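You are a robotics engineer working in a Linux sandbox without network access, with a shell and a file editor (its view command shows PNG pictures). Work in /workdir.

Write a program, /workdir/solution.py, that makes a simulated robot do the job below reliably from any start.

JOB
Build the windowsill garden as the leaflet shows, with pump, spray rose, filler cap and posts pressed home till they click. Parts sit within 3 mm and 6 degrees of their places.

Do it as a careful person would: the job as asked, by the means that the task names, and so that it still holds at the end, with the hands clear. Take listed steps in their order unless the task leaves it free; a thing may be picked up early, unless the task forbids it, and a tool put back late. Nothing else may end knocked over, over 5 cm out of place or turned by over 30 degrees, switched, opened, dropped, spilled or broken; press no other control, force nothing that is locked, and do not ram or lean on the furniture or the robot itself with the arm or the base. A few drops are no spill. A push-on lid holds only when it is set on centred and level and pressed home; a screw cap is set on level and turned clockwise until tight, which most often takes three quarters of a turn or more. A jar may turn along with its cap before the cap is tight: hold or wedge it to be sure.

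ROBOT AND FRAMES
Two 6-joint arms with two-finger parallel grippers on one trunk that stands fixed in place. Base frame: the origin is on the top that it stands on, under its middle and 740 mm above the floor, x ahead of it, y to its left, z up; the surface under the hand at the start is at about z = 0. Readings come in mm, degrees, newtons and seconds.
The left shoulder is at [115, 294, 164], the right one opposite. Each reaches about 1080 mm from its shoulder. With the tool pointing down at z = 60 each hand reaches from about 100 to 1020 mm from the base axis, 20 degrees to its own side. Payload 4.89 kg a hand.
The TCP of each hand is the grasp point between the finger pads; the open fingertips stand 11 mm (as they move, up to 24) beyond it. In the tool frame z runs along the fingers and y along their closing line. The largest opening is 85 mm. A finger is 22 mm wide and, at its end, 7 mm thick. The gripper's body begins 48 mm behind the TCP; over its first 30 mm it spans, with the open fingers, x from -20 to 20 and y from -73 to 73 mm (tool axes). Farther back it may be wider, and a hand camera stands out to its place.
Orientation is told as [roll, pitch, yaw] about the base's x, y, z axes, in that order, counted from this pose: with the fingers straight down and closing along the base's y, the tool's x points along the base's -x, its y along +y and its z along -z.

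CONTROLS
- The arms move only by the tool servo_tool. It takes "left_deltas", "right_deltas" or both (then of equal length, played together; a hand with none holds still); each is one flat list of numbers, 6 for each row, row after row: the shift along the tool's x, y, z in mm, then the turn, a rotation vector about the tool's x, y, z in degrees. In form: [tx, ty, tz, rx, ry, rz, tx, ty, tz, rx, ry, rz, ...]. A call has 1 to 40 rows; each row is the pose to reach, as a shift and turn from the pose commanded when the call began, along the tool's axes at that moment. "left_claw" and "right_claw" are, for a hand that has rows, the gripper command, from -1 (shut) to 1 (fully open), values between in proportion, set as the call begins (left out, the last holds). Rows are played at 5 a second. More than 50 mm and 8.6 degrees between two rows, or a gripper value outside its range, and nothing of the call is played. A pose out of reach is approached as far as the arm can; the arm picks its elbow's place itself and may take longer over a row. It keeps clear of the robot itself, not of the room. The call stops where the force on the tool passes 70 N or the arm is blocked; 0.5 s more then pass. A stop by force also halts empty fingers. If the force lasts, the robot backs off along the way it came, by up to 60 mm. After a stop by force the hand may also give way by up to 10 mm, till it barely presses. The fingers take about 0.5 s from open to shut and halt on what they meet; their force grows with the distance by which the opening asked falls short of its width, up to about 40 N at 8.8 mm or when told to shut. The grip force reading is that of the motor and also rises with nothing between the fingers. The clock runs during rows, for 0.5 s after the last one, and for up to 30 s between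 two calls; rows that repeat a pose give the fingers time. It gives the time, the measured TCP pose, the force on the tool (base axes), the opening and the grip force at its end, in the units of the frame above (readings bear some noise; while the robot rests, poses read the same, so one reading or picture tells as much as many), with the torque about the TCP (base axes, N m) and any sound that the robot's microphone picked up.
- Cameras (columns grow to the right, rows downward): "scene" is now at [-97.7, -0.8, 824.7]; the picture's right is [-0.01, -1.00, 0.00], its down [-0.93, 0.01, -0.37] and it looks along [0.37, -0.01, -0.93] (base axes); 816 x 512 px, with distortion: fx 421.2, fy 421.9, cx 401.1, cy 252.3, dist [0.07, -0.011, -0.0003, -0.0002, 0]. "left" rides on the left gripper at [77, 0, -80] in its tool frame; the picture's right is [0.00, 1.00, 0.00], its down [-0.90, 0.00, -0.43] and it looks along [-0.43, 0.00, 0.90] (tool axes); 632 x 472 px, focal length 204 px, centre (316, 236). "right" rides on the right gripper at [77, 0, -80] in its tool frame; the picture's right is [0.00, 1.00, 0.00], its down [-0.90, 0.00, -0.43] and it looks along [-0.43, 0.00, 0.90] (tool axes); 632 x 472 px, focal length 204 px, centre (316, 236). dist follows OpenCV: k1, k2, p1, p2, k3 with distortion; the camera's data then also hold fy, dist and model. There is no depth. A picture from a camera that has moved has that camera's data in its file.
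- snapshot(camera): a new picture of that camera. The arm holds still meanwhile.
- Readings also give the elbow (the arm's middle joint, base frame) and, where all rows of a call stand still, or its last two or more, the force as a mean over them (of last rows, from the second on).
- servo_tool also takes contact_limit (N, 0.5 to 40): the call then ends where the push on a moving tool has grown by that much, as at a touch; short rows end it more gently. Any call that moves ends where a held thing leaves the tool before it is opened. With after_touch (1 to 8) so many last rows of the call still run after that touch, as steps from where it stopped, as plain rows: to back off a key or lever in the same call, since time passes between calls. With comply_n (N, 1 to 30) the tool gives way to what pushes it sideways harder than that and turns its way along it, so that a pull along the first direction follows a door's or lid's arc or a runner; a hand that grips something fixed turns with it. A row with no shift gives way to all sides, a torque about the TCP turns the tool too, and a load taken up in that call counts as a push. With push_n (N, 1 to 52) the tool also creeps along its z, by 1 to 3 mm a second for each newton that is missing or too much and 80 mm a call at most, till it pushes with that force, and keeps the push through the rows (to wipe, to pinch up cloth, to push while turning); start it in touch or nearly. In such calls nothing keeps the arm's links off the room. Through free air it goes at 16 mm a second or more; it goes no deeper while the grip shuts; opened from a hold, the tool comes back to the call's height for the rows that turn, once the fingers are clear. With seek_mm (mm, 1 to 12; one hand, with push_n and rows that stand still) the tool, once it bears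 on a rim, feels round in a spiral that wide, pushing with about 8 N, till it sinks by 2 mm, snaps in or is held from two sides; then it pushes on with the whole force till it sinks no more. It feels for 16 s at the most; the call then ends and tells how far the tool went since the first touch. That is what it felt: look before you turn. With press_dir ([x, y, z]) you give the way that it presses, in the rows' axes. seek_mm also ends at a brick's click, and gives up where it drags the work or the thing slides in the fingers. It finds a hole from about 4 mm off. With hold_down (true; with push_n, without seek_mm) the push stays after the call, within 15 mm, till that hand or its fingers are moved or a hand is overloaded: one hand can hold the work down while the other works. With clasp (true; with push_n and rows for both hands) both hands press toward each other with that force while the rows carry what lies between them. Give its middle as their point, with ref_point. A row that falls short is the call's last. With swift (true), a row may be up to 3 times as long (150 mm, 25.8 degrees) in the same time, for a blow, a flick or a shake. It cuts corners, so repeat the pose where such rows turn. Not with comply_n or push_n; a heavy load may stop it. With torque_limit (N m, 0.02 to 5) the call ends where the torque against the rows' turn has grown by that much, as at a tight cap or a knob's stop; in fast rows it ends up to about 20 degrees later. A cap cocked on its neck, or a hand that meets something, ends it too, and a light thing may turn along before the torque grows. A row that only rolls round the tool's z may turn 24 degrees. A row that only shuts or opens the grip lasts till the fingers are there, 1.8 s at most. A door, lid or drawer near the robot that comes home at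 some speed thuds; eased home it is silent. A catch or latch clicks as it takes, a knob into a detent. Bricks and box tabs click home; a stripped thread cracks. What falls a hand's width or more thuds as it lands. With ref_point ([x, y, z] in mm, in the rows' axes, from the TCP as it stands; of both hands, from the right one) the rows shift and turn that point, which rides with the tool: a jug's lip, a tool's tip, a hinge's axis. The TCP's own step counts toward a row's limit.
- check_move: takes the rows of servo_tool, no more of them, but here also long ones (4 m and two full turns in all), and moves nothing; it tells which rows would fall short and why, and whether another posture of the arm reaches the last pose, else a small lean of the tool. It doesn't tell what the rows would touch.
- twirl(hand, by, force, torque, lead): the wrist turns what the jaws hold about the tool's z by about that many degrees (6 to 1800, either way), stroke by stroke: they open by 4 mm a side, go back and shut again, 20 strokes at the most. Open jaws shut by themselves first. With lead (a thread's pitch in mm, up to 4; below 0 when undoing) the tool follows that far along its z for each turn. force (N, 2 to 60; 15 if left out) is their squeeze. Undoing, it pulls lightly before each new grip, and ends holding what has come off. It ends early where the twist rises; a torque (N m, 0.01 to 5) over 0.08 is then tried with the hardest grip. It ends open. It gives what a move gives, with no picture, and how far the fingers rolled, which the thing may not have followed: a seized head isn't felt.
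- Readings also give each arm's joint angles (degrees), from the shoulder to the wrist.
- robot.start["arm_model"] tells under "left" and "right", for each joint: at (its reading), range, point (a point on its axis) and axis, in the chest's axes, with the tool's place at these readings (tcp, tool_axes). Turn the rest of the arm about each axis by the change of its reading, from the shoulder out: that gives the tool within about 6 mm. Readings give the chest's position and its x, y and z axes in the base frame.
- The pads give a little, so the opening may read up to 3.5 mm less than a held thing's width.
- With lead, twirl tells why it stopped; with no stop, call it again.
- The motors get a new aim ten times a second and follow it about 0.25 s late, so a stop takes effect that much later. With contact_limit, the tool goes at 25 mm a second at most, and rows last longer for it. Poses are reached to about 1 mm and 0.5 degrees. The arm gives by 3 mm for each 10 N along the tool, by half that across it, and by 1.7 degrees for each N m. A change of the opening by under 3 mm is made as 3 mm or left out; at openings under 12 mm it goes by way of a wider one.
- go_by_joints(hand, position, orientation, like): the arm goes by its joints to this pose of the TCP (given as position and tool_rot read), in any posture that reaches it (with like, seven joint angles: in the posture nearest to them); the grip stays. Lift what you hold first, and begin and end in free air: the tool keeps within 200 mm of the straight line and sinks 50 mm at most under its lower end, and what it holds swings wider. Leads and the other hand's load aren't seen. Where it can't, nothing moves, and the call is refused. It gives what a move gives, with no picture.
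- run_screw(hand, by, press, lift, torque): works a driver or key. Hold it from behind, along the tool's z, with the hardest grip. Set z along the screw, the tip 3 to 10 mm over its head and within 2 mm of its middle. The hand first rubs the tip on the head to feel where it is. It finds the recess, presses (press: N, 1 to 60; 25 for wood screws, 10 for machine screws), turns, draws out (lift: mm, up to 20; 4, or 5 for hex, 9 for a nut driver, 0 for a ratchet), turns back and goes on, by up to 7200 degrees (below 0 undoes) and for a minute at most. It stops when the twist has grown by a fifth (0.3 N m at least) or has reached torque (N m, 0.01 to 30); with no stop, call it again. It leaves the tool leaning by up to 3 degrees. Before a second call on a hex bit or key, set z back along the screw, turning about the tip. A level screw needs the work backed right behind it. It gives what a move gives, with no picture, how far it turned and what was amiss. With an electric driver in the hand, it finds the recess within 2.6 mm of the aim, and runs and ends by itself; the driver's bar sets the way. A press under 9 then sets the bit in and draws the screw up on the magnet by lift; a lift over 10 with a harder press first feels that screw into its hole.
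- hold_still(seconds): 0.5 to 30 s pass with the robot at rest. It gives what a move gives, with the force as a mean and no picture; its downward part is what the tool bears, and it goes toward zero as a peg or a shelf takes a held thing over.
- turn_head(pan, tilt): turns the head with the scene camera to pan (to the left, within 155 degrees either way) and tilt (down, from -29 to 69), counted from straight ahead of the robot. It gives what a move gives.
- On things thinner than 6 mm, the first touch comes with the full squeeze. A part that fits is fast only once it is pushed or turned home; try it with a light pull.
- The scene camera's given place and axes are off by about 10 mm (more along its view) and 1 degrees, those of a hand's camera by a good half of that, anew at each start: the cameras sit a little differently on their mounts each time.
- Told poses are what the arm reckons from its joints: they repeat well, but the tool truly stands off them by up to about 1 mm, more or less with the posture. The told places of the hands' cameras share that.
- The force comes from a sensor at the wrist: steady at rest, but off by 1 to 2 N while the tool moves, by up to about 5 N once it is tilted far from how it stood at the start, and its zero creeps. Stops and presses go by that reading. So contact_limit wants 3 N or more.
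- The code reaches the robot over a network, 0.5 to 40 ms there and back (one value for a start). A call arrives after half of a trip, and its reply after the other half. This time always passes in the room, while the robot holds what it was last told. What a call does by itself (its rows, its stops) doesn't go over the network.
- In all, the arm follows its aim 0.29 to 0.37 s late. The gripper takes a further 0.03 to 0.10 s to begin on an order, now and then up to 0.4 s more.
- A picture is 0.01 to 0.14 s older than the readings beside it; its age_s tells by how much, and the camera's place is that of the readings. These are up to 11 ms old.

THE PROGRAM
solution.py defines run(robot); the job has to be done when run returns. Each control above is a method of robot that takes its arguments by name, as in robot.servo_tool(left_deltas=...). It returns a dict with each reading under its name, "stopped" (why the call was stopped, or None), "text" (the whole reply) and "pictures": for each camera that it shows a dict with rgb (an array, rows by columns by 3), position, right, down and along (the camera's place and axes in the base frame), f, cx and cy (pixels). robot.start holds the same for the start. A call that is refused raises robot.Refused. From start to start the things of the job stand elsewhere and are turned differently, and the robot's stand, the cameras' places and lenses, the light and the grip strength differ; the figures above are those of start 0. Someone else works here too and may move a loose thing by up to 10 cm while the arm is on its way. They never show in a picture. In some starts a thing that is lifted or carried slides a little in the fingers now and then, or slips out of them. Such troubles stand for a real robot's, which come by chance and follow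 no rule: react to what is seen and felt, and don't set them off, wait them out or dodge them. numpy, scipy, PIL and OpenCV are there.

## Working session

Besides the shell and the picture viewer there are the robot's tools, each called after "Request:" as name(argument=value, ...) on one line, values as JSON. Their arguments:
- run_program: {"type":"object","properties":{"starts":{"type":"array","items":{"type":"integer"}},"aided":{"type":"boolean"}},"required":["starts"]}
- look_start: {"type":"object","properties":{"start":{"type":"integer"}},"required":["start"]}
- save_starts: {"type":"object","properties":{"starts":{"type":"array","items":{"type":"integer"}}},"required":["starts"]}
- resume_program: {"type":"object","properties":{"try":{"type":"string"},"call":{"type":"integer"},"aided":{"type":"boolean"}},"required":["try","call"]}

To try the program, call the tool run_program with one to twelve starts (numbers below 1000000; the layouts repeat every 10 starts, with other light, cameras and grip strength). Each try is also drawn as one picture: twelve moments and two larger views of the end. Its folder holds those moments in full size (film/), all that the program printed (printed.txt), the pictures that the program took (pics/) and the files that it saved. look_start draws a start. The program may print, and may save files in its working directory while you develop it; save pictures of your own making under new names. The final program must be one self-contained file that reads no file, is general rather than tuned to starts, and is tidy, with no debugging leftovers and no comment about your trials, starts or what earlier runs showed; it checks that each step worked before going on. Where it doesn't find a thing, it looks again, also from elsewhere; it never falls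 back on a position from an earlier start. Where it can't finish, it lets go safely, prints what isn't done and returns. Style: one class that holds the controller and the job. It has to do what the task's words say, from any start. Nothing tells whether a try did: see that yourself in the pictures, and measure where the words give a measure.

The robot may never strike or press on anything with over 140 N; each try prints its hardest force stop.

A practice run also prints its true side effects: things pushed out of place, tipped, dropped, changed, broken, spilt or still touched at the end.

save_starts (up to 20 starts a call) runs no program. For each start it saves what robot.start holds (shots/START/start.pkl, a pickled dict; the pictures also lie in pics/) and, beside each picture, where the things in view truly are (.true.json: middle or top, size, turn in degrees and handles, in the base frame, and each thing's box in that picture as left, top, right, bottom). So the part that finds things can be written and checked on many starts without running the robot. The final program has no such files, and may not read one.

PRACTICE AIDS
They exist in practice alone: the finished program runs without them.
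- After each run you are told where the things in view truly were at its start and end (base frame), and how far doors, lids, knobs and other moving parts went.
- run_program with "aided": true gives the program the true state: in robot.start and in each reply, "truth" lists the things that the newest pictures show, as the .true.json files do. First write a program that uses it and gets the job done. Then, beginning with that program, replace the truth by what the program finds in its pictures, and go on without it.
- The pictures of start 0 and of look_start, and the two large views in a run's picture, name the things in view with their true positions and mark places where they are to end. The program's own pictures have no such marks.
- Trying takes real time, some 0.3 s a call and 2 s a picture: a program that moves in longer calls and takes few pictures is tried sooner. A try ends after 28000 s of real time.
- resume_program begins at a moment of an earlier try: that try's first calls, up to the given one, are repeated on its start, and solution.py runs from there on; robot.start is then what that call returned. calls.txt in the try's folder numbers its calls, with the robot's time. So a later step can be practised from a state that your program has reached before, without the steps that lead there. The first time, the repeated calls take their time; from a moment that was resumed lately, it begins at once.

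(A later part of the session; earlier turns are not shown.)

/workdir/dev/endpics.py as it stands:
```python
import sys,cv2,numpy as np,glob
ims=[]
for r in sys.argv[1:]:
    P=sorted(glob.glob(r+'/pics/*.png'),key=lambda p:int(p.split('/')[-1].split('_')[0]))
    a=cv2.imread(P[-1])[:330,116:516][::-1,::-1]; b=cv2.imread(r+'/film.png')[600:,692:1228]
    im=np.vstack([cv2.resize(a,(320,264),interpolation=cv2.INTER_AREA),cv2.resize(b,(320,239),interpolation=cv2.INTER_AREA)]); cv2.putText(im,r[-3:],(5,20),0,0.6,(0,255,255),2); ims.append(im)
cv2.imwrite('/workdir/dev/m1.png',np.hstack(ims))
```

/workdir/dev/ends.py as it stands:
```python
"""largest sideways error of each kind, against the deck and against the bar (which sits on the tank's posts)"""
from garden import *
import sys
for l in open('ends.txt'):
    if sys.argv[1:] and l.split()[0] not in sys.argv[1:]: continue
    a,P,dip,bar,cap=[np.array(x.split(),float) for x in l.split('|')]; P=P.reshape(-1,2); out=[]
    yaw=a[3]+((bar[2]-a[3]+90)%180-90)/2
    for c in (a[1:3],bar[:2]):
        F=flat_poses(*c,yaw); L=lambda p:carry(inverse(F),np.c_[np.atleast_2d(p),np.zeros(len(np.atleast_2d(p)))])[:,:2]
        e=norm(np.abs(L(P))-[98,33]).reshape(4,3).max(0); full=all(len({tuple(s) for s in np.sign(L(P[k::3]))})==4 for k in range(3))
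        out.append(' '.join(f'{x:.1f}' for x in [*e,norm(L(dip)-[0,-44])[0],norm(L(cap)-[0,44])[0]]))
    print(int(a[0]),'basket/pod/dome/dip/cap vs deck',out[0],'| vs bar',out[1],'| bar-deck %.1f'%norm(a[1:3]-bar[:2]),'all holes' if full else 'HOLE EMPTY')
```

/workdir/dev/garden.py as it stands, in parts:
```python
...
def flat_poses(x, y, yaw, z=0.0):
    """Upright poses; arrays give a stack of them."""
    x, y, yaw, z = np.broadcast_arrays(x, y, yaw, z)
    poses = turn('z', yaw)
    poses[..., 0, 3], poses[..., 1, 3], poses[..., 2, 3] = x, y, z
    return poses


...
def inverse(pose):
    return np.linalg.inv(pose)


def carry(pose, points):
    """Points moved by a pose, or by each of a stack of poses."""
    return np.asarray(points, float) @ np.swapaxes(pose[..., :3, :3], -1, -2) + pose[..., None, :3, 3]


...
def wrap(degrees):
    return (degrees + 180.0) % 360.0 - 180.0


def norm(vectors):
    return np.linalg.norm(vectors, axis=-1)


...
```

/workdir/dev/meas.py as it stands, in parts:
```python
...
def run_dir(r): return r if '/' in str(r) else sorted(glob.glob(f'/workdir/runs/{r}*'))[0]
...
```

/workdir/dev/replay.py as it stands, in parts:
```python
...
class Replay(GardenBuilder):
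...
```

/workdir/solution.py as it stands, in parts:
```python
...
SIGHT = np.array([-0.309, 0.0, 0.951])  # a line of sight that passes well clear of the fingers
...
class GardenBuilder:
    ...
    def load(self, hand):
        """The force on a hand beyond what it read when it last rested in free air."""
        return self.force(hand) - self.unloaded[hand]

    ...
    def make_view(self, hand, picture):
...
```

Request:
run_program(starts=[168,160,161,162,163])

```text
start 168: the program ran to its end; ended at 1467 s after 873 calls; force stops 0; side effects: none; picture: runs/036_start168/film.png
truly, at the start (base frame, mm): planting deck middle [335.0, -359.0, 16.0], turned 44.0 degrees; slotted basket middle [482.0, 30.0, 23.0], turned 104.0 degrees; cress pod middle [836.0, 87.0, 32.0], turned 58.0 degrees; growing dome middle [233.0, 164.0, 22.0], turned -88.0 degrees; slotted basket middle [711.0, 162.0, 23.0], turned -177.0 degrees; cress pod middle [749.0, -78.0, 32.0], turned 175.0 degrees; slotted basket middle [401.0, 151.0, 23.0], turned -120.0 degrees; cress pod middle [728.0, -4.0, 32.0], turned -31.0 degrees; growing dome middle [-201.0, -29.0, 22.0], turned 133.0 degrees; slotted basket middle [782.0, 214.0, 23.0], turned -1.0 degrees; cress pod middle [576.0, 43.0, 32.0], turned -171.0 degrees; growing dome middle [76.0, 76.0, 22.0], turned -95.0 degrees; dipstick middle [348.0, 65.0, 35.0], turned 2.0 degrees; lamp bar middle [-93.0, -121.0, 8.0], turned -84.0 degrees; small pump middle [685.0, -92.0, 16.0], turned -27.0 degrees; spray rose middle [668.0, 53.0, 13.0], turned -151.0 degrees
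truly, at the end (base frame, mm): planting deck middle [319.0, -100.0, 77.0], turned -174.0 degrees; slotted basket middle [224.0, -143.0, 62.0], turned 94.0 degrees; cress pod middle [224.0, -143.0, 74.0], turned 4.0 degrees; growing dome middle [413.0, -58.0, 95.0], turned -97.0 degrees; slotted basket middle [419.0, -123.0, 62.0], turned 158.0 degrees; cress pod middle [218.0, -76.0, 74.0], turned -150.0 degrees; growing dome middle [224.0, -143.0, 95.0], turned 118.0 degrees; slotted basket middle [218.0, -76.0, 62.0], turned -173.0 degrees; cress pod middle [420.0, -123.0, 74.0], turned -100.0 degrees; growing dome middle [218.0, -76.0, 95.0], turned 63.0 degrees; slotted basket middle [413.0, -58.0, 62.0], turned -71.0 degrees; cress pod middle [413.0, -58.0, 74.0], turned -166.0 degrees; growing dome middle [420.0, -123.0, 95.0], turned -59.0 degrees; dipstick middle [314.0, -57.0, 53.0], turned -23.0 degrees; lamp bar middle [319.0, -101.0, 180.0], turned -174.0 degrees; filler cap middle [323.0, -144.0, 83.0], turned -22.0 degrees
The garden is built.

start 160: the program ran to its end; ended at 1506 s after 872 calls; force stops 0; side effects: none; picture: runs/036_start160/film.png
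truly, at the start (base frame, mm): planting deck middle [363.0, -183.0, 16.0], turned -127.0 degrees; slotted basket middle [300.0, 443.0, 23.0], turned -37.0 degrees; cress pod middle [511.0, 323.0, 32.0], turned 44.0 degrees; slotted basket middle [568.0, 579.0, 23.0], turned 11.0 degrees; cress pod middle [404.0, 333.0, 32.0], turned -10.0 degrees; growing dome middle [79.0, 174.0, 22.0], turned 120.0 degrees; slotted basket middle [589.0, 418.0, 23.0], turned 68.0 degrees; cress pod middle [178.0, 261.0, 32.0], turned 117.0 degrees; growing dome middle [72.0, 59.0, 22.0], turned -138.0 degrees; slotted basket middle [619.0, 327.0, 23.0], turned -3.0 degrees; cress pod middle [508.0, 205.0, 32.0], turned -52.0 degrees; growing dome middle [183.0, -126.0, 22.0], turned 21.0 degrees; dipstick middle [300.0, 268.0, 35.0], turned 13.0 degrees; lamp bar middle [-76.0, -142.0, 8.0], turned -48.0 degrees; small pump middle [484.0, 41.0, 16.0], turned -137.0 degrees; spray rose middle [453.0, 254.0, 13.0], turned 121.0 degrees
truly, at the end (base frame, mm): planting deck middle [322.0, 92.0, 77.0], turned -140.0 degrees; slotted basket middle [269.0, 3.0, 62.0], turned -84.0 degrees; cress pod middle [375.0, 179.0, 74.0], turned 24.0 degrees; growing dome middle [269.0, 4.0, 95.0], turned 70.0 degrees; slotted basket middle [375.0, 180.0, 62.0], turned -35.0 degrees; cress pod middle [225.0, 53.0, 74.0], turned -74.0 degrees; growing dome middle [226.0, 53.0, 95.0], turned 87.0 degrees; slotted basket middle [226.0, 53.0, 62.0], turned 4.0 degrees; cress pod middle [269.0, 4.0, 74.0], turned 52.0 degrees; growing dome middle [417.0, 129.0, 95.0], turned -53.0 degrees; slotted basket middle [417.0, 130.0, 62.0], turned 22.0 degrees; cress pod middle [418.0, 129.0, 74.0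], turned -86.0 degrees; growing dome middle [375.0, 180.0, 95.0], turned -9.0 degrees; dipstick middle [293.0, 125.0, 53.0], turned 8.0 degrees; lamp bar middle [321.0, 91.0, 180.0], turned -139.0 degrees; filler cap middle [350.0, 58.0, 83.0], turned 81.0 degrees
The dome has slipped out of the fingers.
The garden is built.

start 161: the program ran to its end; ended at 1510 s after 941 calls; force stops 0; side effects: none; picture: runs/036_start161/film.png
truly, at the start (base frame, mm): planting deck middle [471.0, -466.0, 16.0], turned 96.0 degrees; slotted basket middle [772.0, 80.0, 23.0], turned -33.0 degrees; cress pod middle [1015.0, 17.0, 32.0], turned -67.0 degrees; growing dome middle [405.0, 54.0, 22.0], turned 66.0 degrees; slotted basket middle [851.0, -140.0, 23.0], turned 179.0 degrees; cress pod middle [1082.0, -123.0, 32.0], turned 118.0 degrees; growing dome middle [550.0, -2.0, 22.0], turned -162.0 degrees; slotted basket middle [754.0, -70.0, 23.0], turned -52.0 degrees; cress pod middle [865.0, -224.0, 32.0], turned -68.0 degrees; growing dome middle [289.0, -388.0, 22.0], turned -118.0 degrees; slotted basket middle [928.0, -65.0, 23.0], turned 126.0 degrees; cress pod middle [1010.0, -111.0, 32.0], turned 18.0 degrees; growing dome middle [263.0, -72.0, 22.0], turned -9.0 degrees; dipstick middle [154.0, -44.0, 35.0], turned -80.0 degrees; lamp bar middle [133.0, -241.0, 8.0], turned -5.0 degrees; small pump middle [787.0, -225.0, 16.0], turned -38.0 degrees
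truly, at the end (base frame, mm): planting deck middle [516.0, -183.0, 77.0], turned 174.0 degrees; slotted basket middle [610.0, -226.0, 62.0], turned -39.0 degrees; cress pod middle [423.0, -139.0, 74.0], turned -88.0 degrees; growing dome middle [610.0, -226.0, 95.0], turned 74.0 degrees; slotted basket middle [422.0, -140.0, 62.0], turned 127.0 degrees; cress pod middle [415.0, -205.0, 74.0], turned 66.0 degrees; growing dome middle [617.0, -162.0, 95.0], turned -153.0 degrees; slotted basket middle [617.0, -162.0, 62.0], turned -58.0 degrees; cress pod middle [617.0, -162.0, 74.0], turned -60.0 degrees; growing dome middle [415.0, -206.0, 95.0], turned -109.0 degrees; slotted basket middle [415.0, -205.0, 62.0], turned 134.0 degrees; cress pod middle [611.0, -226.0, 74.0], turned 12.0 degrees; growing dome middle [423.0, -139.0, 95.0], turned 0.0 degrees; dipstick middle [521.0, -139.0, 53.0], turned -70.0 degrees; lamp bar middle [515.0, -183.0, 180.0], turned 174.0 degrees; filler cap middle [511.0, -227.0, 83.0], turned 11.0 degrees
The garden is built.

start 162: the program ran to its end; ended at 1392 s after 842 calls; force stops 0; side effects: none; picture: runs/036_start162/film.png
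truly, at the start (base frame, mm): planting deck middle [435.0, -94.0, 16.0], turned -139.0 degrees; slotted basket middle [265.0, 351.0, 23.0], turned 19.0 degrees; cress pod middle [470.0, 204.0, 32.0], turned -8.0 degrees; growing dome middle [108.0, 206.0, 22.0], turned 66.0 degrees; slotted basket middle [195.0, 271.0, 23.0], turned -10.0 degrees; cress pod middle [530.0, 255.0, 32.0], turned -16.0 degrees; growing dome middle [-121.0, -148.0, 22.0], turned 133.0 degrees; slotted basket middle [365.0, 282.0, 23.0], turned -35.0 degrees; cress pod middle [557.0, 179.0, 32.0], turned -124.0 degrees; growing dome middle [225.0, 161.0, 22.0], turned -66.0 degrees; slotted basket middle [469.0, 366.0, 23.0], turned 145.0 degrees; cress pod middle [562.0, 331.0, 32.0], turned 41.0 degrees; growing dome middle [193.0, -201.0, 22.0], turned 150.0 degrees; dipstick middle [141.0, 125.0, 35.0], turned 142.0 degrees; lamp bar middle [-7.0, -181.0, 8.0], turned -51.0 degrees; spray rose middle [519.0, 544.0, 13.0], turned 177.0 degrees
truly, at the end (base frame, mm): planting deck middle [302.0, 57.0, 77.0], turned -142.0 degrees; slotted basket middle [205.0, 22.0, 62.0], turned -92.0 degrees; cress pod middle [359.0, 145.0, 74.0], turned -1.0 degrees; growing dome middle [205.0, 23.0, 95.0], turned 91.0 degrees; slotted basket middle [246.0, -30.0, 62.0], turned -47.0 degrees; cress pod middle [400.0, 92.0, 74.0], turned -68.0 degrees; growing dome middle [245.0, -30.0, 95.0], turned -175.0 degrees; slotted basket middle [400.0, 91.0, 62.0], turned -31.0 degrees; cress pod middle [246.0, -29.0, 74.0], turned -160.0 degrees; growing dome middle [357.0, 145.0, 95.0], turned -43.0 degrees; slotted basket middle [358.0, 144.0, 62.0], turned 109.0 degrees; cress pod middle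 [205.0, 23.0, 74.0], turned -11.0 degrees; growing dome middle [400.0, 91.0, 95.0], turned -126.0 degrees; dipstick middle [275.0, 92.0, 53.0], turned 165.0 degrees; lamp bar middle [304.0, 57.0, 180.0], turned 38.0 degrees; filler cap middle [329.0, 23.0, 83.0], turned 136.0 degrees
The garden is built.

start 163: the program ran to its end; ended at 1410 s after 901 calls; force stops 0; side effects: none; picture: runs/036_start163/film.png
truly, at the start (base frame, mm): planting deck middle [540.0, -395.0, 16.0], turned 87.0 degrees; slotted basket middle [774.0, 102.0, 23.0], turned 49.0 degrees; cress pod middle [842.0, -139.0, 32.0], turned -28.0 degrees; growing dome middle [341.0, 90.0, 22.0], turned -111.0 degrees; slotted basket middle [1011.0, -18.0, 23.0], turned 178.0 degrees; cress pod middle [911.0, -131.0, 32.0], turned 60.0 degrees; growing dome middle [416.0, 6.0, 22.0], turned -100.0 degrees; slotted basket middle [756.0, -182.0, 23.0], turned -164.0 degrees; cress pod middle [1002.0, -132.0, 32.0], turned 124.0 degrees; growing dome middle [348.0, -333.0, 22.0], turned -149.0 degrees; slotted basket middle [903.0, 162.0, 23.0], turned 108.0 degrees; cress pod middle [760.0, -28.0, 32.0], turned -153.0 degrees; growing dome middle [7.0, -117.0, 22.0], turned 18.0 degrees; dipstick middle [403.0, -254.0, 35.0], turned 91.0 degrees; lamp bar middle [119.0, -171.0, 8.0], turned -96.0 degrees; small pump middle [524.0, 79.0, 16.0], turned 45.0 degrees
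truly, at the end (base frame, mm): planting deck middle [540.0, -141.0, 77.0], turned 179.0 degrees; slotted basket middle [638.0, -111.0, 62.0], turned 33.0 degrees; cress pod middle [637.0, -177.0, 74.0], turned -29.0 degrees; growing dome middle [638.0, -111.0, 95.0], turned -157.0 degrees; slotted basket middle [442.0, -172.0, 62.0], turned 162.0 degrees; cress pod middle [442.0, -106.0, 74.0], turned 89.0 degrees; growing dome middle [637.0, -177.0, 95.0], turned -100.0 degrees; slotted basket middle [636.0, -176.0, 62.0], turned -150.0 degrees; cress pod middle [443.0, -172.0, 74.0], turned 153.0 degrees; growing dome middle [442.0, -106.0, 95.0], turned -136.0 degrees; slotted basket middle [442.0, -106.0, 62.0], turned 78.0 degrees; cress pod middle [638.0, -110.0, 74.0], turned -169.0 degrees; growing dome middle [442.0, -170.0, 95.0], turned 2.0 degrees; dipstick middle [541.0, -97.0, 53.0], turned 29.0 degrees; lamp bar middle [539.0, -140.0, 180.0], turned -1.0 degrees; filler cap middle [539.0, -185.0, 83.0], turned 9.0 degrees
The garden is built.
```

```bash
cd /workdir/dev && cat >> ends.txt <<'E'
168 319 -100 -174 | 224 -143 224 -143 413 -58 419 -123 218 -76 224 -143 218 -76 420 -123 218 -76 413 -58 413 -58 420 -123 | 314 -57 | 319 -101 -174 | 323 -144
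160 322 92 -140 | 269 3 375 179 269 4 375 180 225 53 226 53 226 53 269 4 417 129 417 130 418 129 375 180 | 293 125 | 321 91 -139 | 350 58
161 516 -183 174 | 610 -226 423 -139 610 -226 422 -140 415 -205 617 -162 617 -162 617 -162 415 -206 415 -205 611 -226 423 -139 | 521 -139 | 515 -183 174 | 511 -227
162 302 57 -142 | 205 22 359 145 205 23 246 -30 400 92 245 -30 400 91 246 -29 357 145 358 144 205 23 400 91 | 275 92 | 304 57 38 | 329 23
163 540 -141 179 | 638 -111 637 -177 638 -111 442 -172 442 -106 637 -177 636 -176 443 -172 442 -106 442 -106 638 -110 442 -170 | 541 -97 | 539 -140 -1 | 539 -185
E
cat > ends2.py <<'E'
"""errors against the pooled (unmoved) tank pose of the layout"""
from garden import *
import sys
TRUE=[(321.6,91.1,-139.43),(515.8,-182.7,173.73),(302.9,57.5,-141.54),(539.6,-140.1,178.93),(306.5,89.8,-131.83),(385.8,61.3,-141.21),(251,92.4,-141.74),(553.6,-96,-176.46),(319.1,-99.8,-174.3),(552.6,-77.7,-173.47)]
for l in open('ends.txt'):
    if sys.argv[1:] and l.split()[0] not in sys.argv[1:]: continue
    a,P,dip,bar,cap=[np.array(x.split(),float) for x in l.split('|')]; P=P.reshape(-1,2)
    F=inverse(flat_poses(*TRUE[int(a[0])%10])); L=lambda p:carry(F,np.c_[np.atleast_2d(p),np.zeros(len(np.atleast_2d(p)))])[:,:2]
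    print(int(a[0]),'vs pooled tank',norm(np.abs(L(P))-[98,33]).reshape(4,3).max(0).round(1),'deck',L(a[1:3])[0].round(1),'bar',L(bar[:2])[0].round(1),'yaw',round(wrap(a[3]-TRUE[int(a[0])%10][2]),1))
E
export OMP_NUM_THREADS=1; python3 ends.py 168 160 161 162 163; python3 ends2.py; python3 endpics.py ../runs/036_*
```

```text
168 basket/pod/dome/dip/cap vs deck 1.4 1.4 1.4 0.9 0.6 | vs bar 2.4 2.4 2.4 0.5 1.0 | bar-deck 1.0 all holes
160 basket/pod/dome/dip/cap vs deck 1.1 1.7 1.8 0.6 0.8 | vs bar 1.3 2.1 2.1 0.8 0.6 | bar-deck 1.4 all holes
161 basket/pod/dome/dip/cap vs deck 1.6 1.6 1.6 0.5 0.5 | vs bar 1.9 2.2 2.2 1.4 0.6 | bar-deck 1.0 all holes
162 basket/pod/dome/dip/cap vs deck 1.1 1.7 2.5 0.3 0.7 | vs bar 3.0 2.5 4.2 1.9 2.2 | bar-deck 2.0 all holes
163 basket/pod/dome/dip/cap vs deck 1.4 1.6 2.4 0.2 0.2 | vs bar 2.3 2.7 2.4 1.6 1.3 | bar-deck 1.4 all holes
140 vs pooled tank [1.7 1.7 1.8] deck [-0.9 -0.4] bar [ 0.5 -0.3] yaw -0.6
141 vs pooled tank [2.  2.9 2.8] deck [ 0.9 -0.6] bar [0.8 0.4] yaw -0.7
142 vs pooled tank [1.1 2.  1.1] deck [-0.4 -0.3] bar [0.2 0.5] yaw -0.5
144 vs pooled tank [1.9 2.9 1.9] deck [0.3 0.9] bar [0.9 0.2] yaw 179.8
145 vs pooled tank [1.  2.3 1.7] deck [-0.6 -0.4] bar [ 0.8 -0.3] yaw 0.2
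146 vs pooled tank [1.3 2.3 1.4] deck [-0.4 -0.5] bar [-0.4 -0.5] yaw -0.3
147 vs pooled tank [1.5 1.4 2.5] deck [ 0.6 -0. ] bar [-0.4  0. ] yaw -0.5
148 vs pooled tank [1.4 1.  1.8] deck [ 0.  -0.8] bar [0.1 0.2] yaw 0.3
149 vs pooled tank [1.7 1.4 1.8] deck [-0.4  0.3] bar [-0.4  0.3] yaw 0.5
150 vs pooled tank [1.8 1.8 1.8] deck [ 0.5 -0.3] bar [ 0.5 -0.3] yaw 0.4
151 vs pooled tank [1.6 1.5 1.6] deck [-0.2  0.3] bar [-1.2  0.2] yaw 0.3
152 vs pooled tank [2.1 2.4 1.8] deck [ 1.  -0.2] bar [ 1.  -0.2] yaw -0.5
153 vs pooled tank [1.3 2.1 1.5] deck [-0.4 -1.1] bar [-1.4 -0.1] yaw 0.1
154 vs pooled tank [2.3 1.6 1.5] deck [ 0.9 -1.3] bar [-0.6 -1.2] yaw -0.2
155 vs pooled tank [1.8 2.  2.4] deck [-0.6 -0.4] bar [ 0.8 -0.3] yaw 0.2
156 vs pooled tank [1.6 2.  2. ] deck [-0.5  0.9] bar [-0.4 -0.5] yaw -0.3
157 vs pooled tank [1.2 1.2 2.1] deck [-0.3  1. ] bar [ 0.6 -0. ] yaw -0.5
159 vs pooled tank [0.8 1.2 1.2] deck [ 0.5 -0.8] bar [ 0.5 -0.8] yaw 0.5
168 vs pooled tank [1.1 1.1 1.1] deck [0.1 0.2] bar [0.2 1.2] yaw 0.3
160 vs pooled tank [0.8 1.7 1.7] deck [-0.9 -0.4] bar [ 0.5 -0.3] yaw -0.6
161 vs pooled tank [1.4 1.4 1.4] deck [-0.2  0.3] bar [0.8 0.4] yaw 0.3
162 vs pooled tank [1.6 0.9 2.2] deck [ 1.  -0.2] bar [-0.6  1.1] yaw -0.5
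163 vs pooled tank [2.1 2.1 2.1] deck [-0.4  0.9] bar [ 0.6 -0.1] yaw 0.1
```

View /workdir/dev/m1.png

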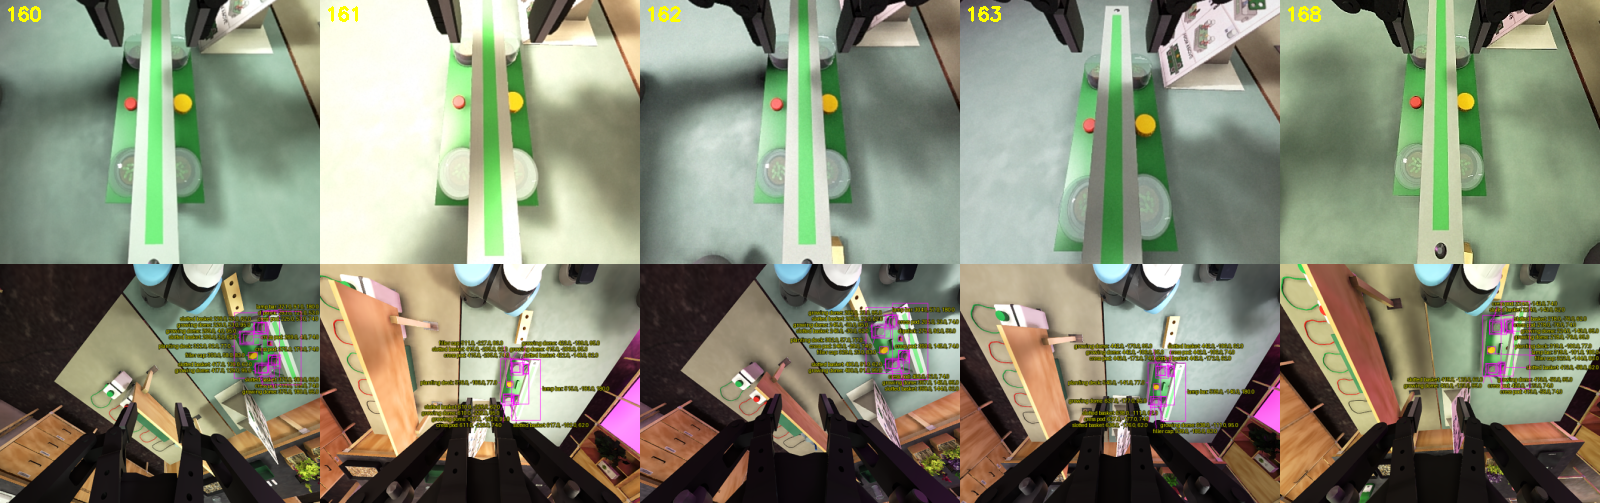

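Request:
run_program(starts=[164,165,166,167,169])

```text
start 164: the program ran to its end; ended at 1591 s after 899 calls; force stops 0; side effects: none; picture: runs/037_start164/film.png
truly, at the start (base frame, mm): planting deck middle [406.0, -96.0, 16.0], turned -121.0 degrees; slotted basket middle [271.0, 243.0, 23.0], turned 84.0 degrees; cress pod middle [424.0, 397.0, 32.0], turned 178.0 degrees; growing dome middle [211.0, -190.0, 22.0], turned -147.0 degrees; slotted basket middle [445.0, 606.0, 23.0], turned -77.0 degrees; cress pod middle [559.0, 432.0, 32.0], turned 21.0 degrees; growing dome middle [-46.0, -319.0, 22.0], turned 163.0 degrees; slotted basket middle [379.0, 341.0, 23.0], turned 37.0 degrees; cress pod middle [234.0, 328.0, 32.0], turned 95.0 degrees; growing dome middle [160.0, 210.0, 22.0], turned 126.0 degrees; slotted basket middle [660.0, 501.0, 23.0], turned -52.0 degrees; cress pod middle [345.0, 465.0, 32.0], turned -3.0 degrees; growing dome middle [105.0, 111.0, 22.0], turned -61.0 degrees; dipstick middle [16.0, 94.0, 35.0], turned -147.0 degrees; lamp bar middle [93.0, -299.0, 8.0], turned 140.0 degrees; small pump middle [626.0, 356.0, 16.0], turned 96.0 degrees
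truly, at the end (base frame, mm): planting deck middle [307.0, 91.0, 77.0], turned -132.0 degrees; slotted basket middle [266.0, -4.0, 62.0], turned 86.0 degrees; cress pod middle [397.0, 141.0, 74.0], turned 136.0 degrees; growing dome middle [396.0, 142.0, 95.0], turned -174.0 degrees; slotted basket middle [347.0, 185.0, 62.0], turned -134.0 degrees; cress pod middle [347.0, 186.0, 74.0], turned -5.0 degrees; growing dome middle [266.0, -4.0, 95.0], turned -149.0 degrees; slotted basket middle [217.0, 40.0, 62.0], turned 26.0 degrees; cress pod middle [267.0, -5.0, 74.0], turned 53.0 degrees; growing dome middle [217.0, 41.0, 95.0], turned 145.0 degrees; slotted basket middle [396.0, 141.0, 62.0], turned -79.0 degrees; cress pod middle [217.0, 40.0, 74.0], turned -75.0 degrees; growing dome middle [347.0, 185.0, 95.0], turned 2.0 degrees; dipstick middle [274.0, 119.0, 53.0], turned -100.0 degrees; lamp bar middle [307.0, 91.0, 180.0], turned -132.0 degrees; filler cap middle [340.0, 61.0, 83.0], turned 36.0 degrees
The garden is built.

start 165: the program ran to its end; ended at 1904 s after 1036 calls; force stops 0; side effects: none; picture: runs/037_start165/film.png
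truly, at the start (base frame, mm): planting deck middle [487.0, -120.0, 16.0], turned -145.0 degrees; slotted basket middle [656.0, 327.0, 23.0], turned -109.0 degrees; cress pod middle [517.0, 240.0, 32.0], turned -3.0 degrees; growing dome middle [99.0, 121.0, 22.0], turned -7.0 degrees; slotted basket middle [499.0, 430.0, 23.0], turned -98.0 degrees; cress pod middle [749.0, 537.0, 32.0], turned 64.0 degrees; growing dome middle [255.0, 153.0, 22.0], turned -22.0 degrees; slotted basket middle [275.0, 345.0, 23.0], turned 65.0 degrees; cress pod middle [399.0, 520.0, 32.0], turned 144.0 degrees; growing dome middle [151.0, 28.0, 22.0], turned -72.0 degrees; slotted basket middle [450.0, 274.0, 23.0], turned 32.0 degrees; cress pod middle [631.0, 165.0, 32.0], turned 0.0 degrees; growing dome middle [328.0, -239.0, 22.0], turned -70.0 degrees; dipstick middle [196.0, -199.0, 35.0], turned -177.0 degrees; lamp bar middle [-55.0, -133.0, 8.0], turned -59.0 degrees; small pump middle [786.0, 340.0, 16.0], turned 71.0 degrees
truly, at the end (base frame, mm): planting deck middle [386.0, 60.0, 77.0], turned -141.0 degrees; slotted basket middle [483.0, 96.0, 62.0], turned -130.0 degrees; cress pod middle [442.0, 149.0, 74.0], turned -10.0 degrees; growing dome middle [288.0, 25.0, 95.0], turned 17.0 degrees; slotted basket middle [288.0, 25.0, 62.0], turned -148.0 degrees; cress pod middle [331.0, -28.0, 74.0], turned -1.0 degrees; growing dome middle [441.0, 148.0, 95.0], turned -45.0 degrees; slotted basket middle [331.0, -27.0, 62.0], turned -1.0 degrees; cress pod middle [288.0, 25.0, 74.0], turned 63.0 degrees; growing dome middle [483.0, 95.0, 95.0], turned -63.0 degrees; slotted basket middle [441.0, 148.0, 62.0], turned 101.0 degrees; cress pod middle [483.0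, 96.0, 74.0], turned 9.0 degrees; growing dome middle [331.0, -27.0, 95.0], turned 171.0 degrees; dipstick middle [358.0, 95.0, 53.0], turned 132.0 degrees; lamp bar middle [387.0, 62.0, 180.0], turned -141.0 degrees; filler cap middle [413.0, 26.0, 83.0], turned -87.0 degrees
The pump has slipped out of the fingers.
The dome has slipped out of the fingers.
The dome has slipped out of the fingers.
The garden is built.

start 166: the program ran to its end; ended at 1536 s after 855 calls; force stops 0; side effects: none; picture: runs/037_start166/film.png
truly, at the start (base frame, mm): planting deck middle [364.0, -97.0, 16.0], turned -133.0 degrees; slotted basket middle [221.0, 259.0, 23.0], turned 8.0 degrees; cress pod middle [654.0, 361.0, 32.0], turned 14.0 degrees; growing dome middle [156.0, -158.0, 22.0], turned 60.0 degrees; slotted basket middle [292.0, 406.0, 23.0], turned -45.0 degrees; cress pod middle [494.0, 378.0, 32.0], turned 106.0 degrees; growing dome middle [-75.0, -62.0, 22.0], turned -40.0 degrees; slotted basket middle [430.0, 331.0, 23.0], turned 131.0 degrees; cress pod middle [517.0, 463.0, 32.0], turned -74.0 degrees; growing dome middle [-38.0, 94.0, 22.0], turned -19.0 degrees; slotted basket middle [575.0, 294.0, 23.0], turned -140.0 degrees; cress pod middle [479.0, 263.0, 32.0], turned -17.0 degrees; growing dome middle [98.0, -253.0, 22.0], turned 75.0 degrees; dipstick middle [118.0, 177.0, 35.0], turned -47.0 degrees; lamp bar middle [-176.0, -189.0, 8.0], turned -80.0 degrees; small pump middle [202.0, 347.0, 16.0], turned -76.0 degrees
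truly, at the end (base frame, mm): planting deck middle [252.0, 92.0, 77.0], turned -142.0 degrees; slotted basket middle [196.0, 5.0, 62.0], turned -14.0 degrees; cress pod middle [350.0, 127.0, 74.0], turned -8.0 degrees; growing dome middle [310.0, 178.0, 95.0], turned 128.0 degrees; slotted basket middle [155.0, 57.0, 62.0], turned -66.0 degrees; cress pod middle [197.0, 5.0, 74.0], turned 40.0 degrees; growing dome middle [196.0, 5.0, 95.0], turned 179.0 degrees; slotted basket middle [349.0, 128.0, 62.0], turned 109.0 degrees; cress pod middle [154.0, 57.0, 74.0], turned -156.0 degrees; growing dome middle [349.0, 127.0, 95.0], turned 4.0 degrees; slotted basket middle [310.0, 179.0, 62.0], turned -163.0 degrees; cress pod middle [309.0, 178.0, 74.0], turned -38.0 degrees; growing dome middle [155.0, 57.0, 95.0], turned 128.0 degrees; dipstick middle [226.0, 127.0, 53.0], turned 6.0 degrees; lamp bar middle [251.0, 92.0, 180.0], turned -142.0 degrees; filler cap middle [279.0, 58.0, 83.0], turned 22.0 degrees
The garden is built.

start 167: the program ran to its end; ended at 1530 s after 938 calls; force stops 0; side effects: none; picture: runs/037_start167/film.png
truly, at the start (base frame, mm): planting deck middle [539.0, -365.0, 16.0], turned -63.0 degrees; slotted basket middle [602.0, 155.0, 23.0], turned 82.0 degrees; cress pod middle [903.0, -119.0, 32.0], turned 120.0 degrees; growing dome middle [495.0, 191.0, 22.0], turned 164.0 degrees; slotted basket middle [485.0, 82.0, 23.0], turned 148.0 degrees; cress pod middle [939.0, 56.0, 32.0], turned -76.0 degrees; growing dome middle [356.0, -255.0, 22.0], turned -153.0 degrees; slotted basket middle [992.0, -80.0, 23.0], turned 64.0 degrees; cress pod middle [1005.0, 7.0, 32.0], turned -106.0 degrees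; growing dome middle [373.0, 108.0, 22.0], turned -35.0 degrees; slotted basket middle [594.0, 48.0, 23.0], turned -130.0 degrees; cress pod middle [842.0, -40.0, 32.0], turned 30.0 degrees; small pump middle [705.0, 115.0, 16.0], turned 68.0 degrees; spray rose middle [884.0, 279.0, 13.0], turned -148.0 degrees; filler cap middle [819.0, 71.0, 9.0], turned -142.0 degrees; garden tank middle [554.0, -96.0, 34.0], turned -176.0 degrees
truly, at the end (base frame, mm): planting deck middle [554.0, -95.0, 77.0], turned -176.0 degrees; slotted basket middle [654.0, -122.0, 62.0], turned 70.0 degrees; cress pod middle [654.0, -122.0, 74.0], turned 168.0 degrees; growing dome middle [653.0, -122.0, 95.0], turned 123.0 degrees; slotted basket middle [650.0, -57.0, 62.0], turned 121.0 degrees; cress pod middle [455.0, -69.0, 74.0], turned -87.0 degrees; growing dome middle [650.0, -57.0, 95.0], turned -134.0 degrees; slotted basket middle [458.0, -135.0, 62.0], turned 83.0 degrees; cress pod middle [459.0, -134.0, 74.0], turned -117.0 degrees; growing dome middle [454.0, -69.0, 95.0], turned -47.0 degrees; slotted basket middle [454.0, -69.0, 62.0], turned 174.0 degrees; cress pod middle [650.0, -56.0, 74.0], turned 33.0 degrees; growing dome middle [458.0, -135.0, 95.0], turned -14.0 degrees; dipstick middle [551.0, -51.0, 53.0], turned 42.0 degrees; lamp bar middle [554.0, -96.0, 180.0], turned 4.0 degrees; filler cap middle [556.0, -139.0, 83.0], turned -168.0 degrees
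The garden is built.

start 169: the program ran to its end; ended at 2140 s after 902 calls; force stops 0; side effects: none; picture: runs/037_start169/film.png
truly, at the start (base frame, mm): planting deck middle [414.0, -327.0, 16.0], turned -139.0 degrees; slotted basket middle [1028.0, 185.0, 23.0], turned -52.0 degrees; cress pod middle [964.0, 120.0, 32.0], turned 14.0 degrees; slotted basket middle [812.0, 281.0, 23.0], turned -178.0 degrees; cress pod middle [1055.0, -2.0, 32.0], turned -90.0 degrees; growing dome middle [296.0, 3.0, 22.0], turned 169.0 degrees; slotted basket middle [661.0, 212.0, 23.0], turned 105.0 degrees; cress pod middle [963.0, -107.0, 32.0], turned 0.0 degrees; slotted basket middle [787.0, 106.0, 23.0], turned -19.0 degrees; cress pod middle [688.0, 113.0, 32.0], turned 174.0 degrees; growing dome middle [378.0, 101.0, 22.0], turned 119.0 degrees; dipstick middle [557.0, 63.0, 35.0], turned 61.0 degrees; small pump middle [834.0, -109.0, 16.0], turned 24.0 degrees; spray rose middle [798.0, -11.0, 13.0], turned -21.0 degrees; filler cap middle [621.0, 51.0, 9.0], turned 162.0 degrees; garden tank middle [553.0, -78.0, 34.0], turned -174.0 degrees
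truly, at the end (base frame, mm): planting deck middle [552.0, -78.0, 77.0], turned -174.0 degrees; slotted basket middle [459.0, -122.0, 62.0], turned -55.0 degrees; cress pod middle [653.0, -100.0, 74.0], turned 6.0 degrees; slotted basket middle [646.0, -35.0, 62.0], turned 159.0 degrees; cress pod middle [1055.0, -3.0, 32.0], turned -86.0 degrees; growing dome middle [296.0, 3.0, 22.0], turned 169.0 degrees; slotted basket middle [451.0, -55.0, 62.0], turned 82.0 degrees; cress pod middle [452.0, -56.0, 74.0], turned 37.0 degrees; growing dome middle [55.0, -99.0, 22.0], turned 108.0 degrees; slotted basket middle [653.0, -100.0, 62.0], turned -43.0 degrees; cress pod middle [646.0, -35.0, 74.0], turned 167.0 degrees; growing dome middle [378.0, 101.0, 22.0], turned 119.0 degrees; dipstick middle [547.0, -34.0, 53.0], turned 53.0 degrees; lamp bar middle [156.0, -92.0, 8.0], turned -82.0 degrees; filler cap middle [557.0, -121.0, 83.0], turned -176.0 degrees; lamp post middle [290.0, -134.0, 88.0], turned -177.0 degrees
The pod has slipped out of the fingers.
Not done: pod, dome, dome, dome, dome, post, post, bar
```

```bash
cd /workdir/dev && grep -c '^16[4-7] ' ends.txt; grep -q '^164 ' ends.txt || cat >> ends.txt <<'E'
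164 307 91 -132 | 266 -4 397 141 396 142 347 185 347 186 266 -4 217 40 267 -5 217 41 396 141 217 40 347 185 | 274 119 | 307 91 -132 | 340 61
165 386 60 -141 | 483 96 442 149 288 25 288 25 331 -28 441 148 331 -27 288 25 483 95 441 148 483 96 331 -27 | 358 95 | 387 62 -141 | 413 26
166 252 92 -142 | 196 5 350 127 310 178 155 57 197 5 196 5 349 128 154 57 349 127 310 179 309 178 155 57 | 226 127 | 251 92 -142 | 279 58
167 554 -95 -176 | 654 -122 654 -122 653 -122 650 -57 455 -69 650 -57 458 -135 459 -134 454 -69 454 -69 650 -56 458 -135 | 551 -51 | 554 -96 4 | 556 -139
E
export OMP_NUM_THREADS=1; python3 ends.py 164 165 166 167; python3 ends2.py 164 165 166 167; python3 endpics.py ../runs/037_*; md5sum ../solution.py
cat > t103.py <<'E'
from replay import *
g=Replay(sys.argv[1]); C=[l.split() for l in open(run_dir(sys.argv[1])+'/calls.txt')]; S=[c for c in C if 'snapshot' in c]
print(len(S),len(g.files))
for k in range(int(sys.argv[2]),0):
    p=g.files[k]; j=json.load(open(p[:-4]+'.json')); j['rgb']=0; h=p.split('_')[-1][:-4]; v=g.make_view(h,j); T=v.told@inverse(CAM); d=T[:3,:3]@SIGHT; e=v.told[:3,3]
    print(len(S)+k,S[k][0],S[k][1],h[0],T[:3,3].round().astype(int),'sight',(e+d*(30-e[2])/d[2])[:2].round().astype(int),round((30-e[2])/d[2]))
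E
python3 t103.py 037_start169 -95 | paste - - 
```

```text
0
164 basket/pod/dome/dip/cap vs deck 1.4 1.5 1.4 1.5 0.6 | vs bar 1.4 1.5 1.4 1.5 0.6 | bar-deck 0.0 all holes
165 basket/pod/dome/dip/cap vs deck 1.5 1.8 1.5 0.9 0.7 | vs bar 2.3 2.7 3.2 1.8 2.5 | bar-deck 2.2 all holes
166 basket/pod/dome/dip/cap vs deck 1.8 2.0 1.1 1.1 0.7 | vs bar 2.2 3.0 2.1 2.1 1.1 | bar-deck 1.0 all holes
167 basket/pod/dome/dip/cap vs deck 1.8 1.1 1.8 0.1 1.1 | vs bar 0.9 1.8 1.1 1.1 1.4 | bar-deck 1.0 all holes
164 vs pooled tank [1.3 1.3 2.3] deck [-1.2 -0.4] bar [-1.2 -0.4] yaw -0.2
165 vs pooled tank [1.5 2.4 2. ] deck [0.7 1.1] bar [-1.4  0.2] yaw 0.2
166 vs pooled tank [2.5 2.6 2.7] deck [-0.5  0.9] bar [0.2 0.3] yaw -0.3
167 vs pooled tank [1.  1.5 1. ] deck [-0.5 -1. ] bar [-0.4  0. ] yaw 0.5
4160bf05d5568813892d3b9d279537fd  ../solution.py
211 211	116 556 945.8 l [ 653 -100  191] sight [ 654 -101] 253
117 562 963.6 r [ 958 -103  162] sight [1022 -140] 244	118 566 970.2 r [ 955 -101   67] sight [928 -86] 101
119 570 974.0 r [ 956 -102   68] sight [929 -88] 103	120 575 982.7 r [574 163 147] sight [624 191] 221
121 586 1004.0 r [583 167 166] sight [578 162] 227	122 590 1010.3 r [582 167  70] sight [555 140] 126
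123 594 1014.0 r [582 167  70] sight [555 139] 126	124 599 1021.4 r [449 -54 187] sight [450 -55] 249
125 602 1023.8 r [450 -54 179] sight [447 -55] 241	126 605 1026.6 r [450 -55 162] sight [443 -58] 223
127 614 1041.4 r [451 -55 191] sight [453 -55] 253	128 619 1055.5 l [1043    4  160] sight [1234 -107] 352
129 623 1061.9 l [1042    7   62] sight [995  33] 60	130 627 1065.6 l [1042    5   62] sight [995  31] 60
131 633 1074.0 l [1007   65  119] sight [1042    6] 201	132 636 1080.7 l [971   5 120] sight [1041    4] 203
133 639 1087.4 l [990  21 120] sight [1056   -3] 203	134 642 1100.0 l [802 197 232] sight [849 115] 317
135 645 1112.3 l [580 -66 215] sight [ 539 -139] 297	136 648 1126.9 l [916 512 230] sight [963 430] 315
137 651 1142.1 l [ 299 -115  158] sight [ 263 -128] 224	138 655 1160.0 r [ 841 -412  308] sight [ 988 -358] 415
139 659 1179.8 l [-48 115 105] sight [-87 101] 170	140 662 1195.0 l [756 -70 249] sight [809 -51] 321
141 665 1207.0 l [ 251 -116  172] sight [ 300 -116] 242	142 668 1218.8 l [485 384 231] sight [576 350] 317
143 672 1236.0 r [-104 -350  106] sight [ -72 -377] 171	144 676 1256.4 l [987 329 247] sight [1039  311] 318
145 680 1276.9 r [ -78 -194  127] sight [ -71 -207] 185	146 684 1295.3 r [ 915 -425  410] sight [1134 -346] 543
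147 687 1300.8 r [972   6 120] sight [1041    5] 202	148 691 1316.8 l [1021   56  120] sight [1056   -5] 203
149 694 1324.8 l [1002   41  120] sight [1056   -5] 203	150 697 1337.0 l [749 108 231] sight [846 107] 318
151 700 1351.0 l [928 394 232] sight [976 311] 318	152 703 1365.9 l [ 546 -219  233] sight [ 643 -220] 319
153 706 1380.1 l [622 -89 206] sight [583 -24] 286	154 710 1396.9 r [ 939 -383  347] sight [ 997 -361] 419
155 714 1409.9 r [ 281 -149  160] sight [ 319 -136] 227	156 717 1420.0 r [439 290 168] sight [593 346] 308
157 720 1429.5 r [479  17 256] sight [501   8] 321	158 723 1443.2 r [ 813 -405  253] sight [ 817 -383] 319
159 727 1458.4 l [679 557 232] sight [770 523] 318	160 730 1470.0 l [996 317 232] sight [1094  315] 319
161 733 1485.6 l [203 -93 152] sight [ 270 -207] 273	162 737 1505.3 r [ 914 -426  414] sight [1136 -343] 548
163 740 1510.9 r [973   6 119] sight [1042    5] 202	164 744 1526.5 l [1022   52  118] sight [1054   -6] 198
165 747 1533.7 l [1021   56  120] sight [1056   -4] 202	166 750 1546.5 l [801 197 231] sight [848 113] 318
167 753 1558.3 l [576 -65 208] sight [ 563 -141] 288	168 756 1572.6 l [920 521 230] sight [936 427] 315
169 759 1588.5 l [ 297 -122  162] sight [ 255 -123] 229	170 764 1608.3 r [ 841 -414  311] sight [ 989 -361] 418
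171 767 1623.7 r [ 246 -125  158] sight [ 285 -125] 225	172 770 1640.5 r [ 817 -116  232] sight [834 -21] 318
173 774 1655.0 r [273 -57 139] sight [ 254 -162] 244	174 778 1672.8 l [599 423 171] sight [729 315] 314
175 782 1690.0 r [ 257 -204  137] sight [ 205 -114] 241	176 785 1703.7 r [ 562 -341  231] sight [ 651 -308] 317
177 789 1721.7 l [957 324 248] sight [1010  305] 319	178 793 1740.3 r [ 912 -425  416] sight [1140 -341] 553
179 796 1745.9 r [972   5 119] sight [1041    4] 201	180 800 1761.5 l [1021   57  120] sight [1054   -3] 201
181 803 1769.0 l [1002   41  120] sight [1056   -5] 203	182 806 1780.5 l [835 208 232] sight [851 114] 318
183 809 1790.7 l [577 -75 198] sight [ 541 -136] 275	184 812 1804.2 l [884 521 169] sight [968 375] 312
185 815 1817.6 l [ 323 -106  158] sight [ 285 -106] 224	186 819 1836.3 r [ 827 -151  232] sight [810 -55] 319
187 822 1847.8 r [ 264 -101  159] sight [ 271 -139] 225	188 825 1860.2 r [ 841 -416  309] sight [ 988 -365] 416
189 828 1870.3 r [ 252 -143  158] sight [ 282 -118] 224	190 832 1883.3 l [562 440 231] sight [609 358] 317
191 836 1898.9 r [ -76 -187  128] sight [ -69 -200] 186	192 840 1916.7 r [ 913 -425  416] sight [1139 -344] 552
193 843 1928.9 r [556 211 167] sight [639  70] 307	194 846 1940.8 r [ 583 -394  255] sight [ 605 -403] 320
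195 849 1948.0 r [971   6 120] sight [1039    6] 202	196 853 1962.6 l [1021   57  120] sight [1056   -4] 203
197 856 1968.7 l [1002   41  119] sight [1054   -4] 202	198 859 1978.4 l [835 208 232] sight [851 113] 318
199 862 1986.7 l [588 -67 197] sight [ 554 -126] 273	200 865 1997.3 l [922 480 230] sight [968 397] 316
201 868 2008.6 l [321 -87 156] sight [ 293 -111] 222	202 872 2023.6 r [ 787 -121  231] sight [804 -28] 317
203 876 2039.3 r [-106 -354  111] sight [ -66 -388] 183	204 880 2057.8 r [ 940 -344  346] sight [ 995 -366] 418
205 883 2069.8 r [ -50 -198  128] sight [ -58 -211] 186	206 888 2087.6 l [558 470 231] sight [605 387] 317
207 891 2099.6 l [ 607 -383  169] sight [ 769 -383] 308	208 894 2110.3 l [556 211 166] sight [637  70] 306
209 897 2120.1 l [924 411 168] sight [1080  355] 310	210 901 2135.5 r [ 913 -429  416] sight [1140 -348] 552
```

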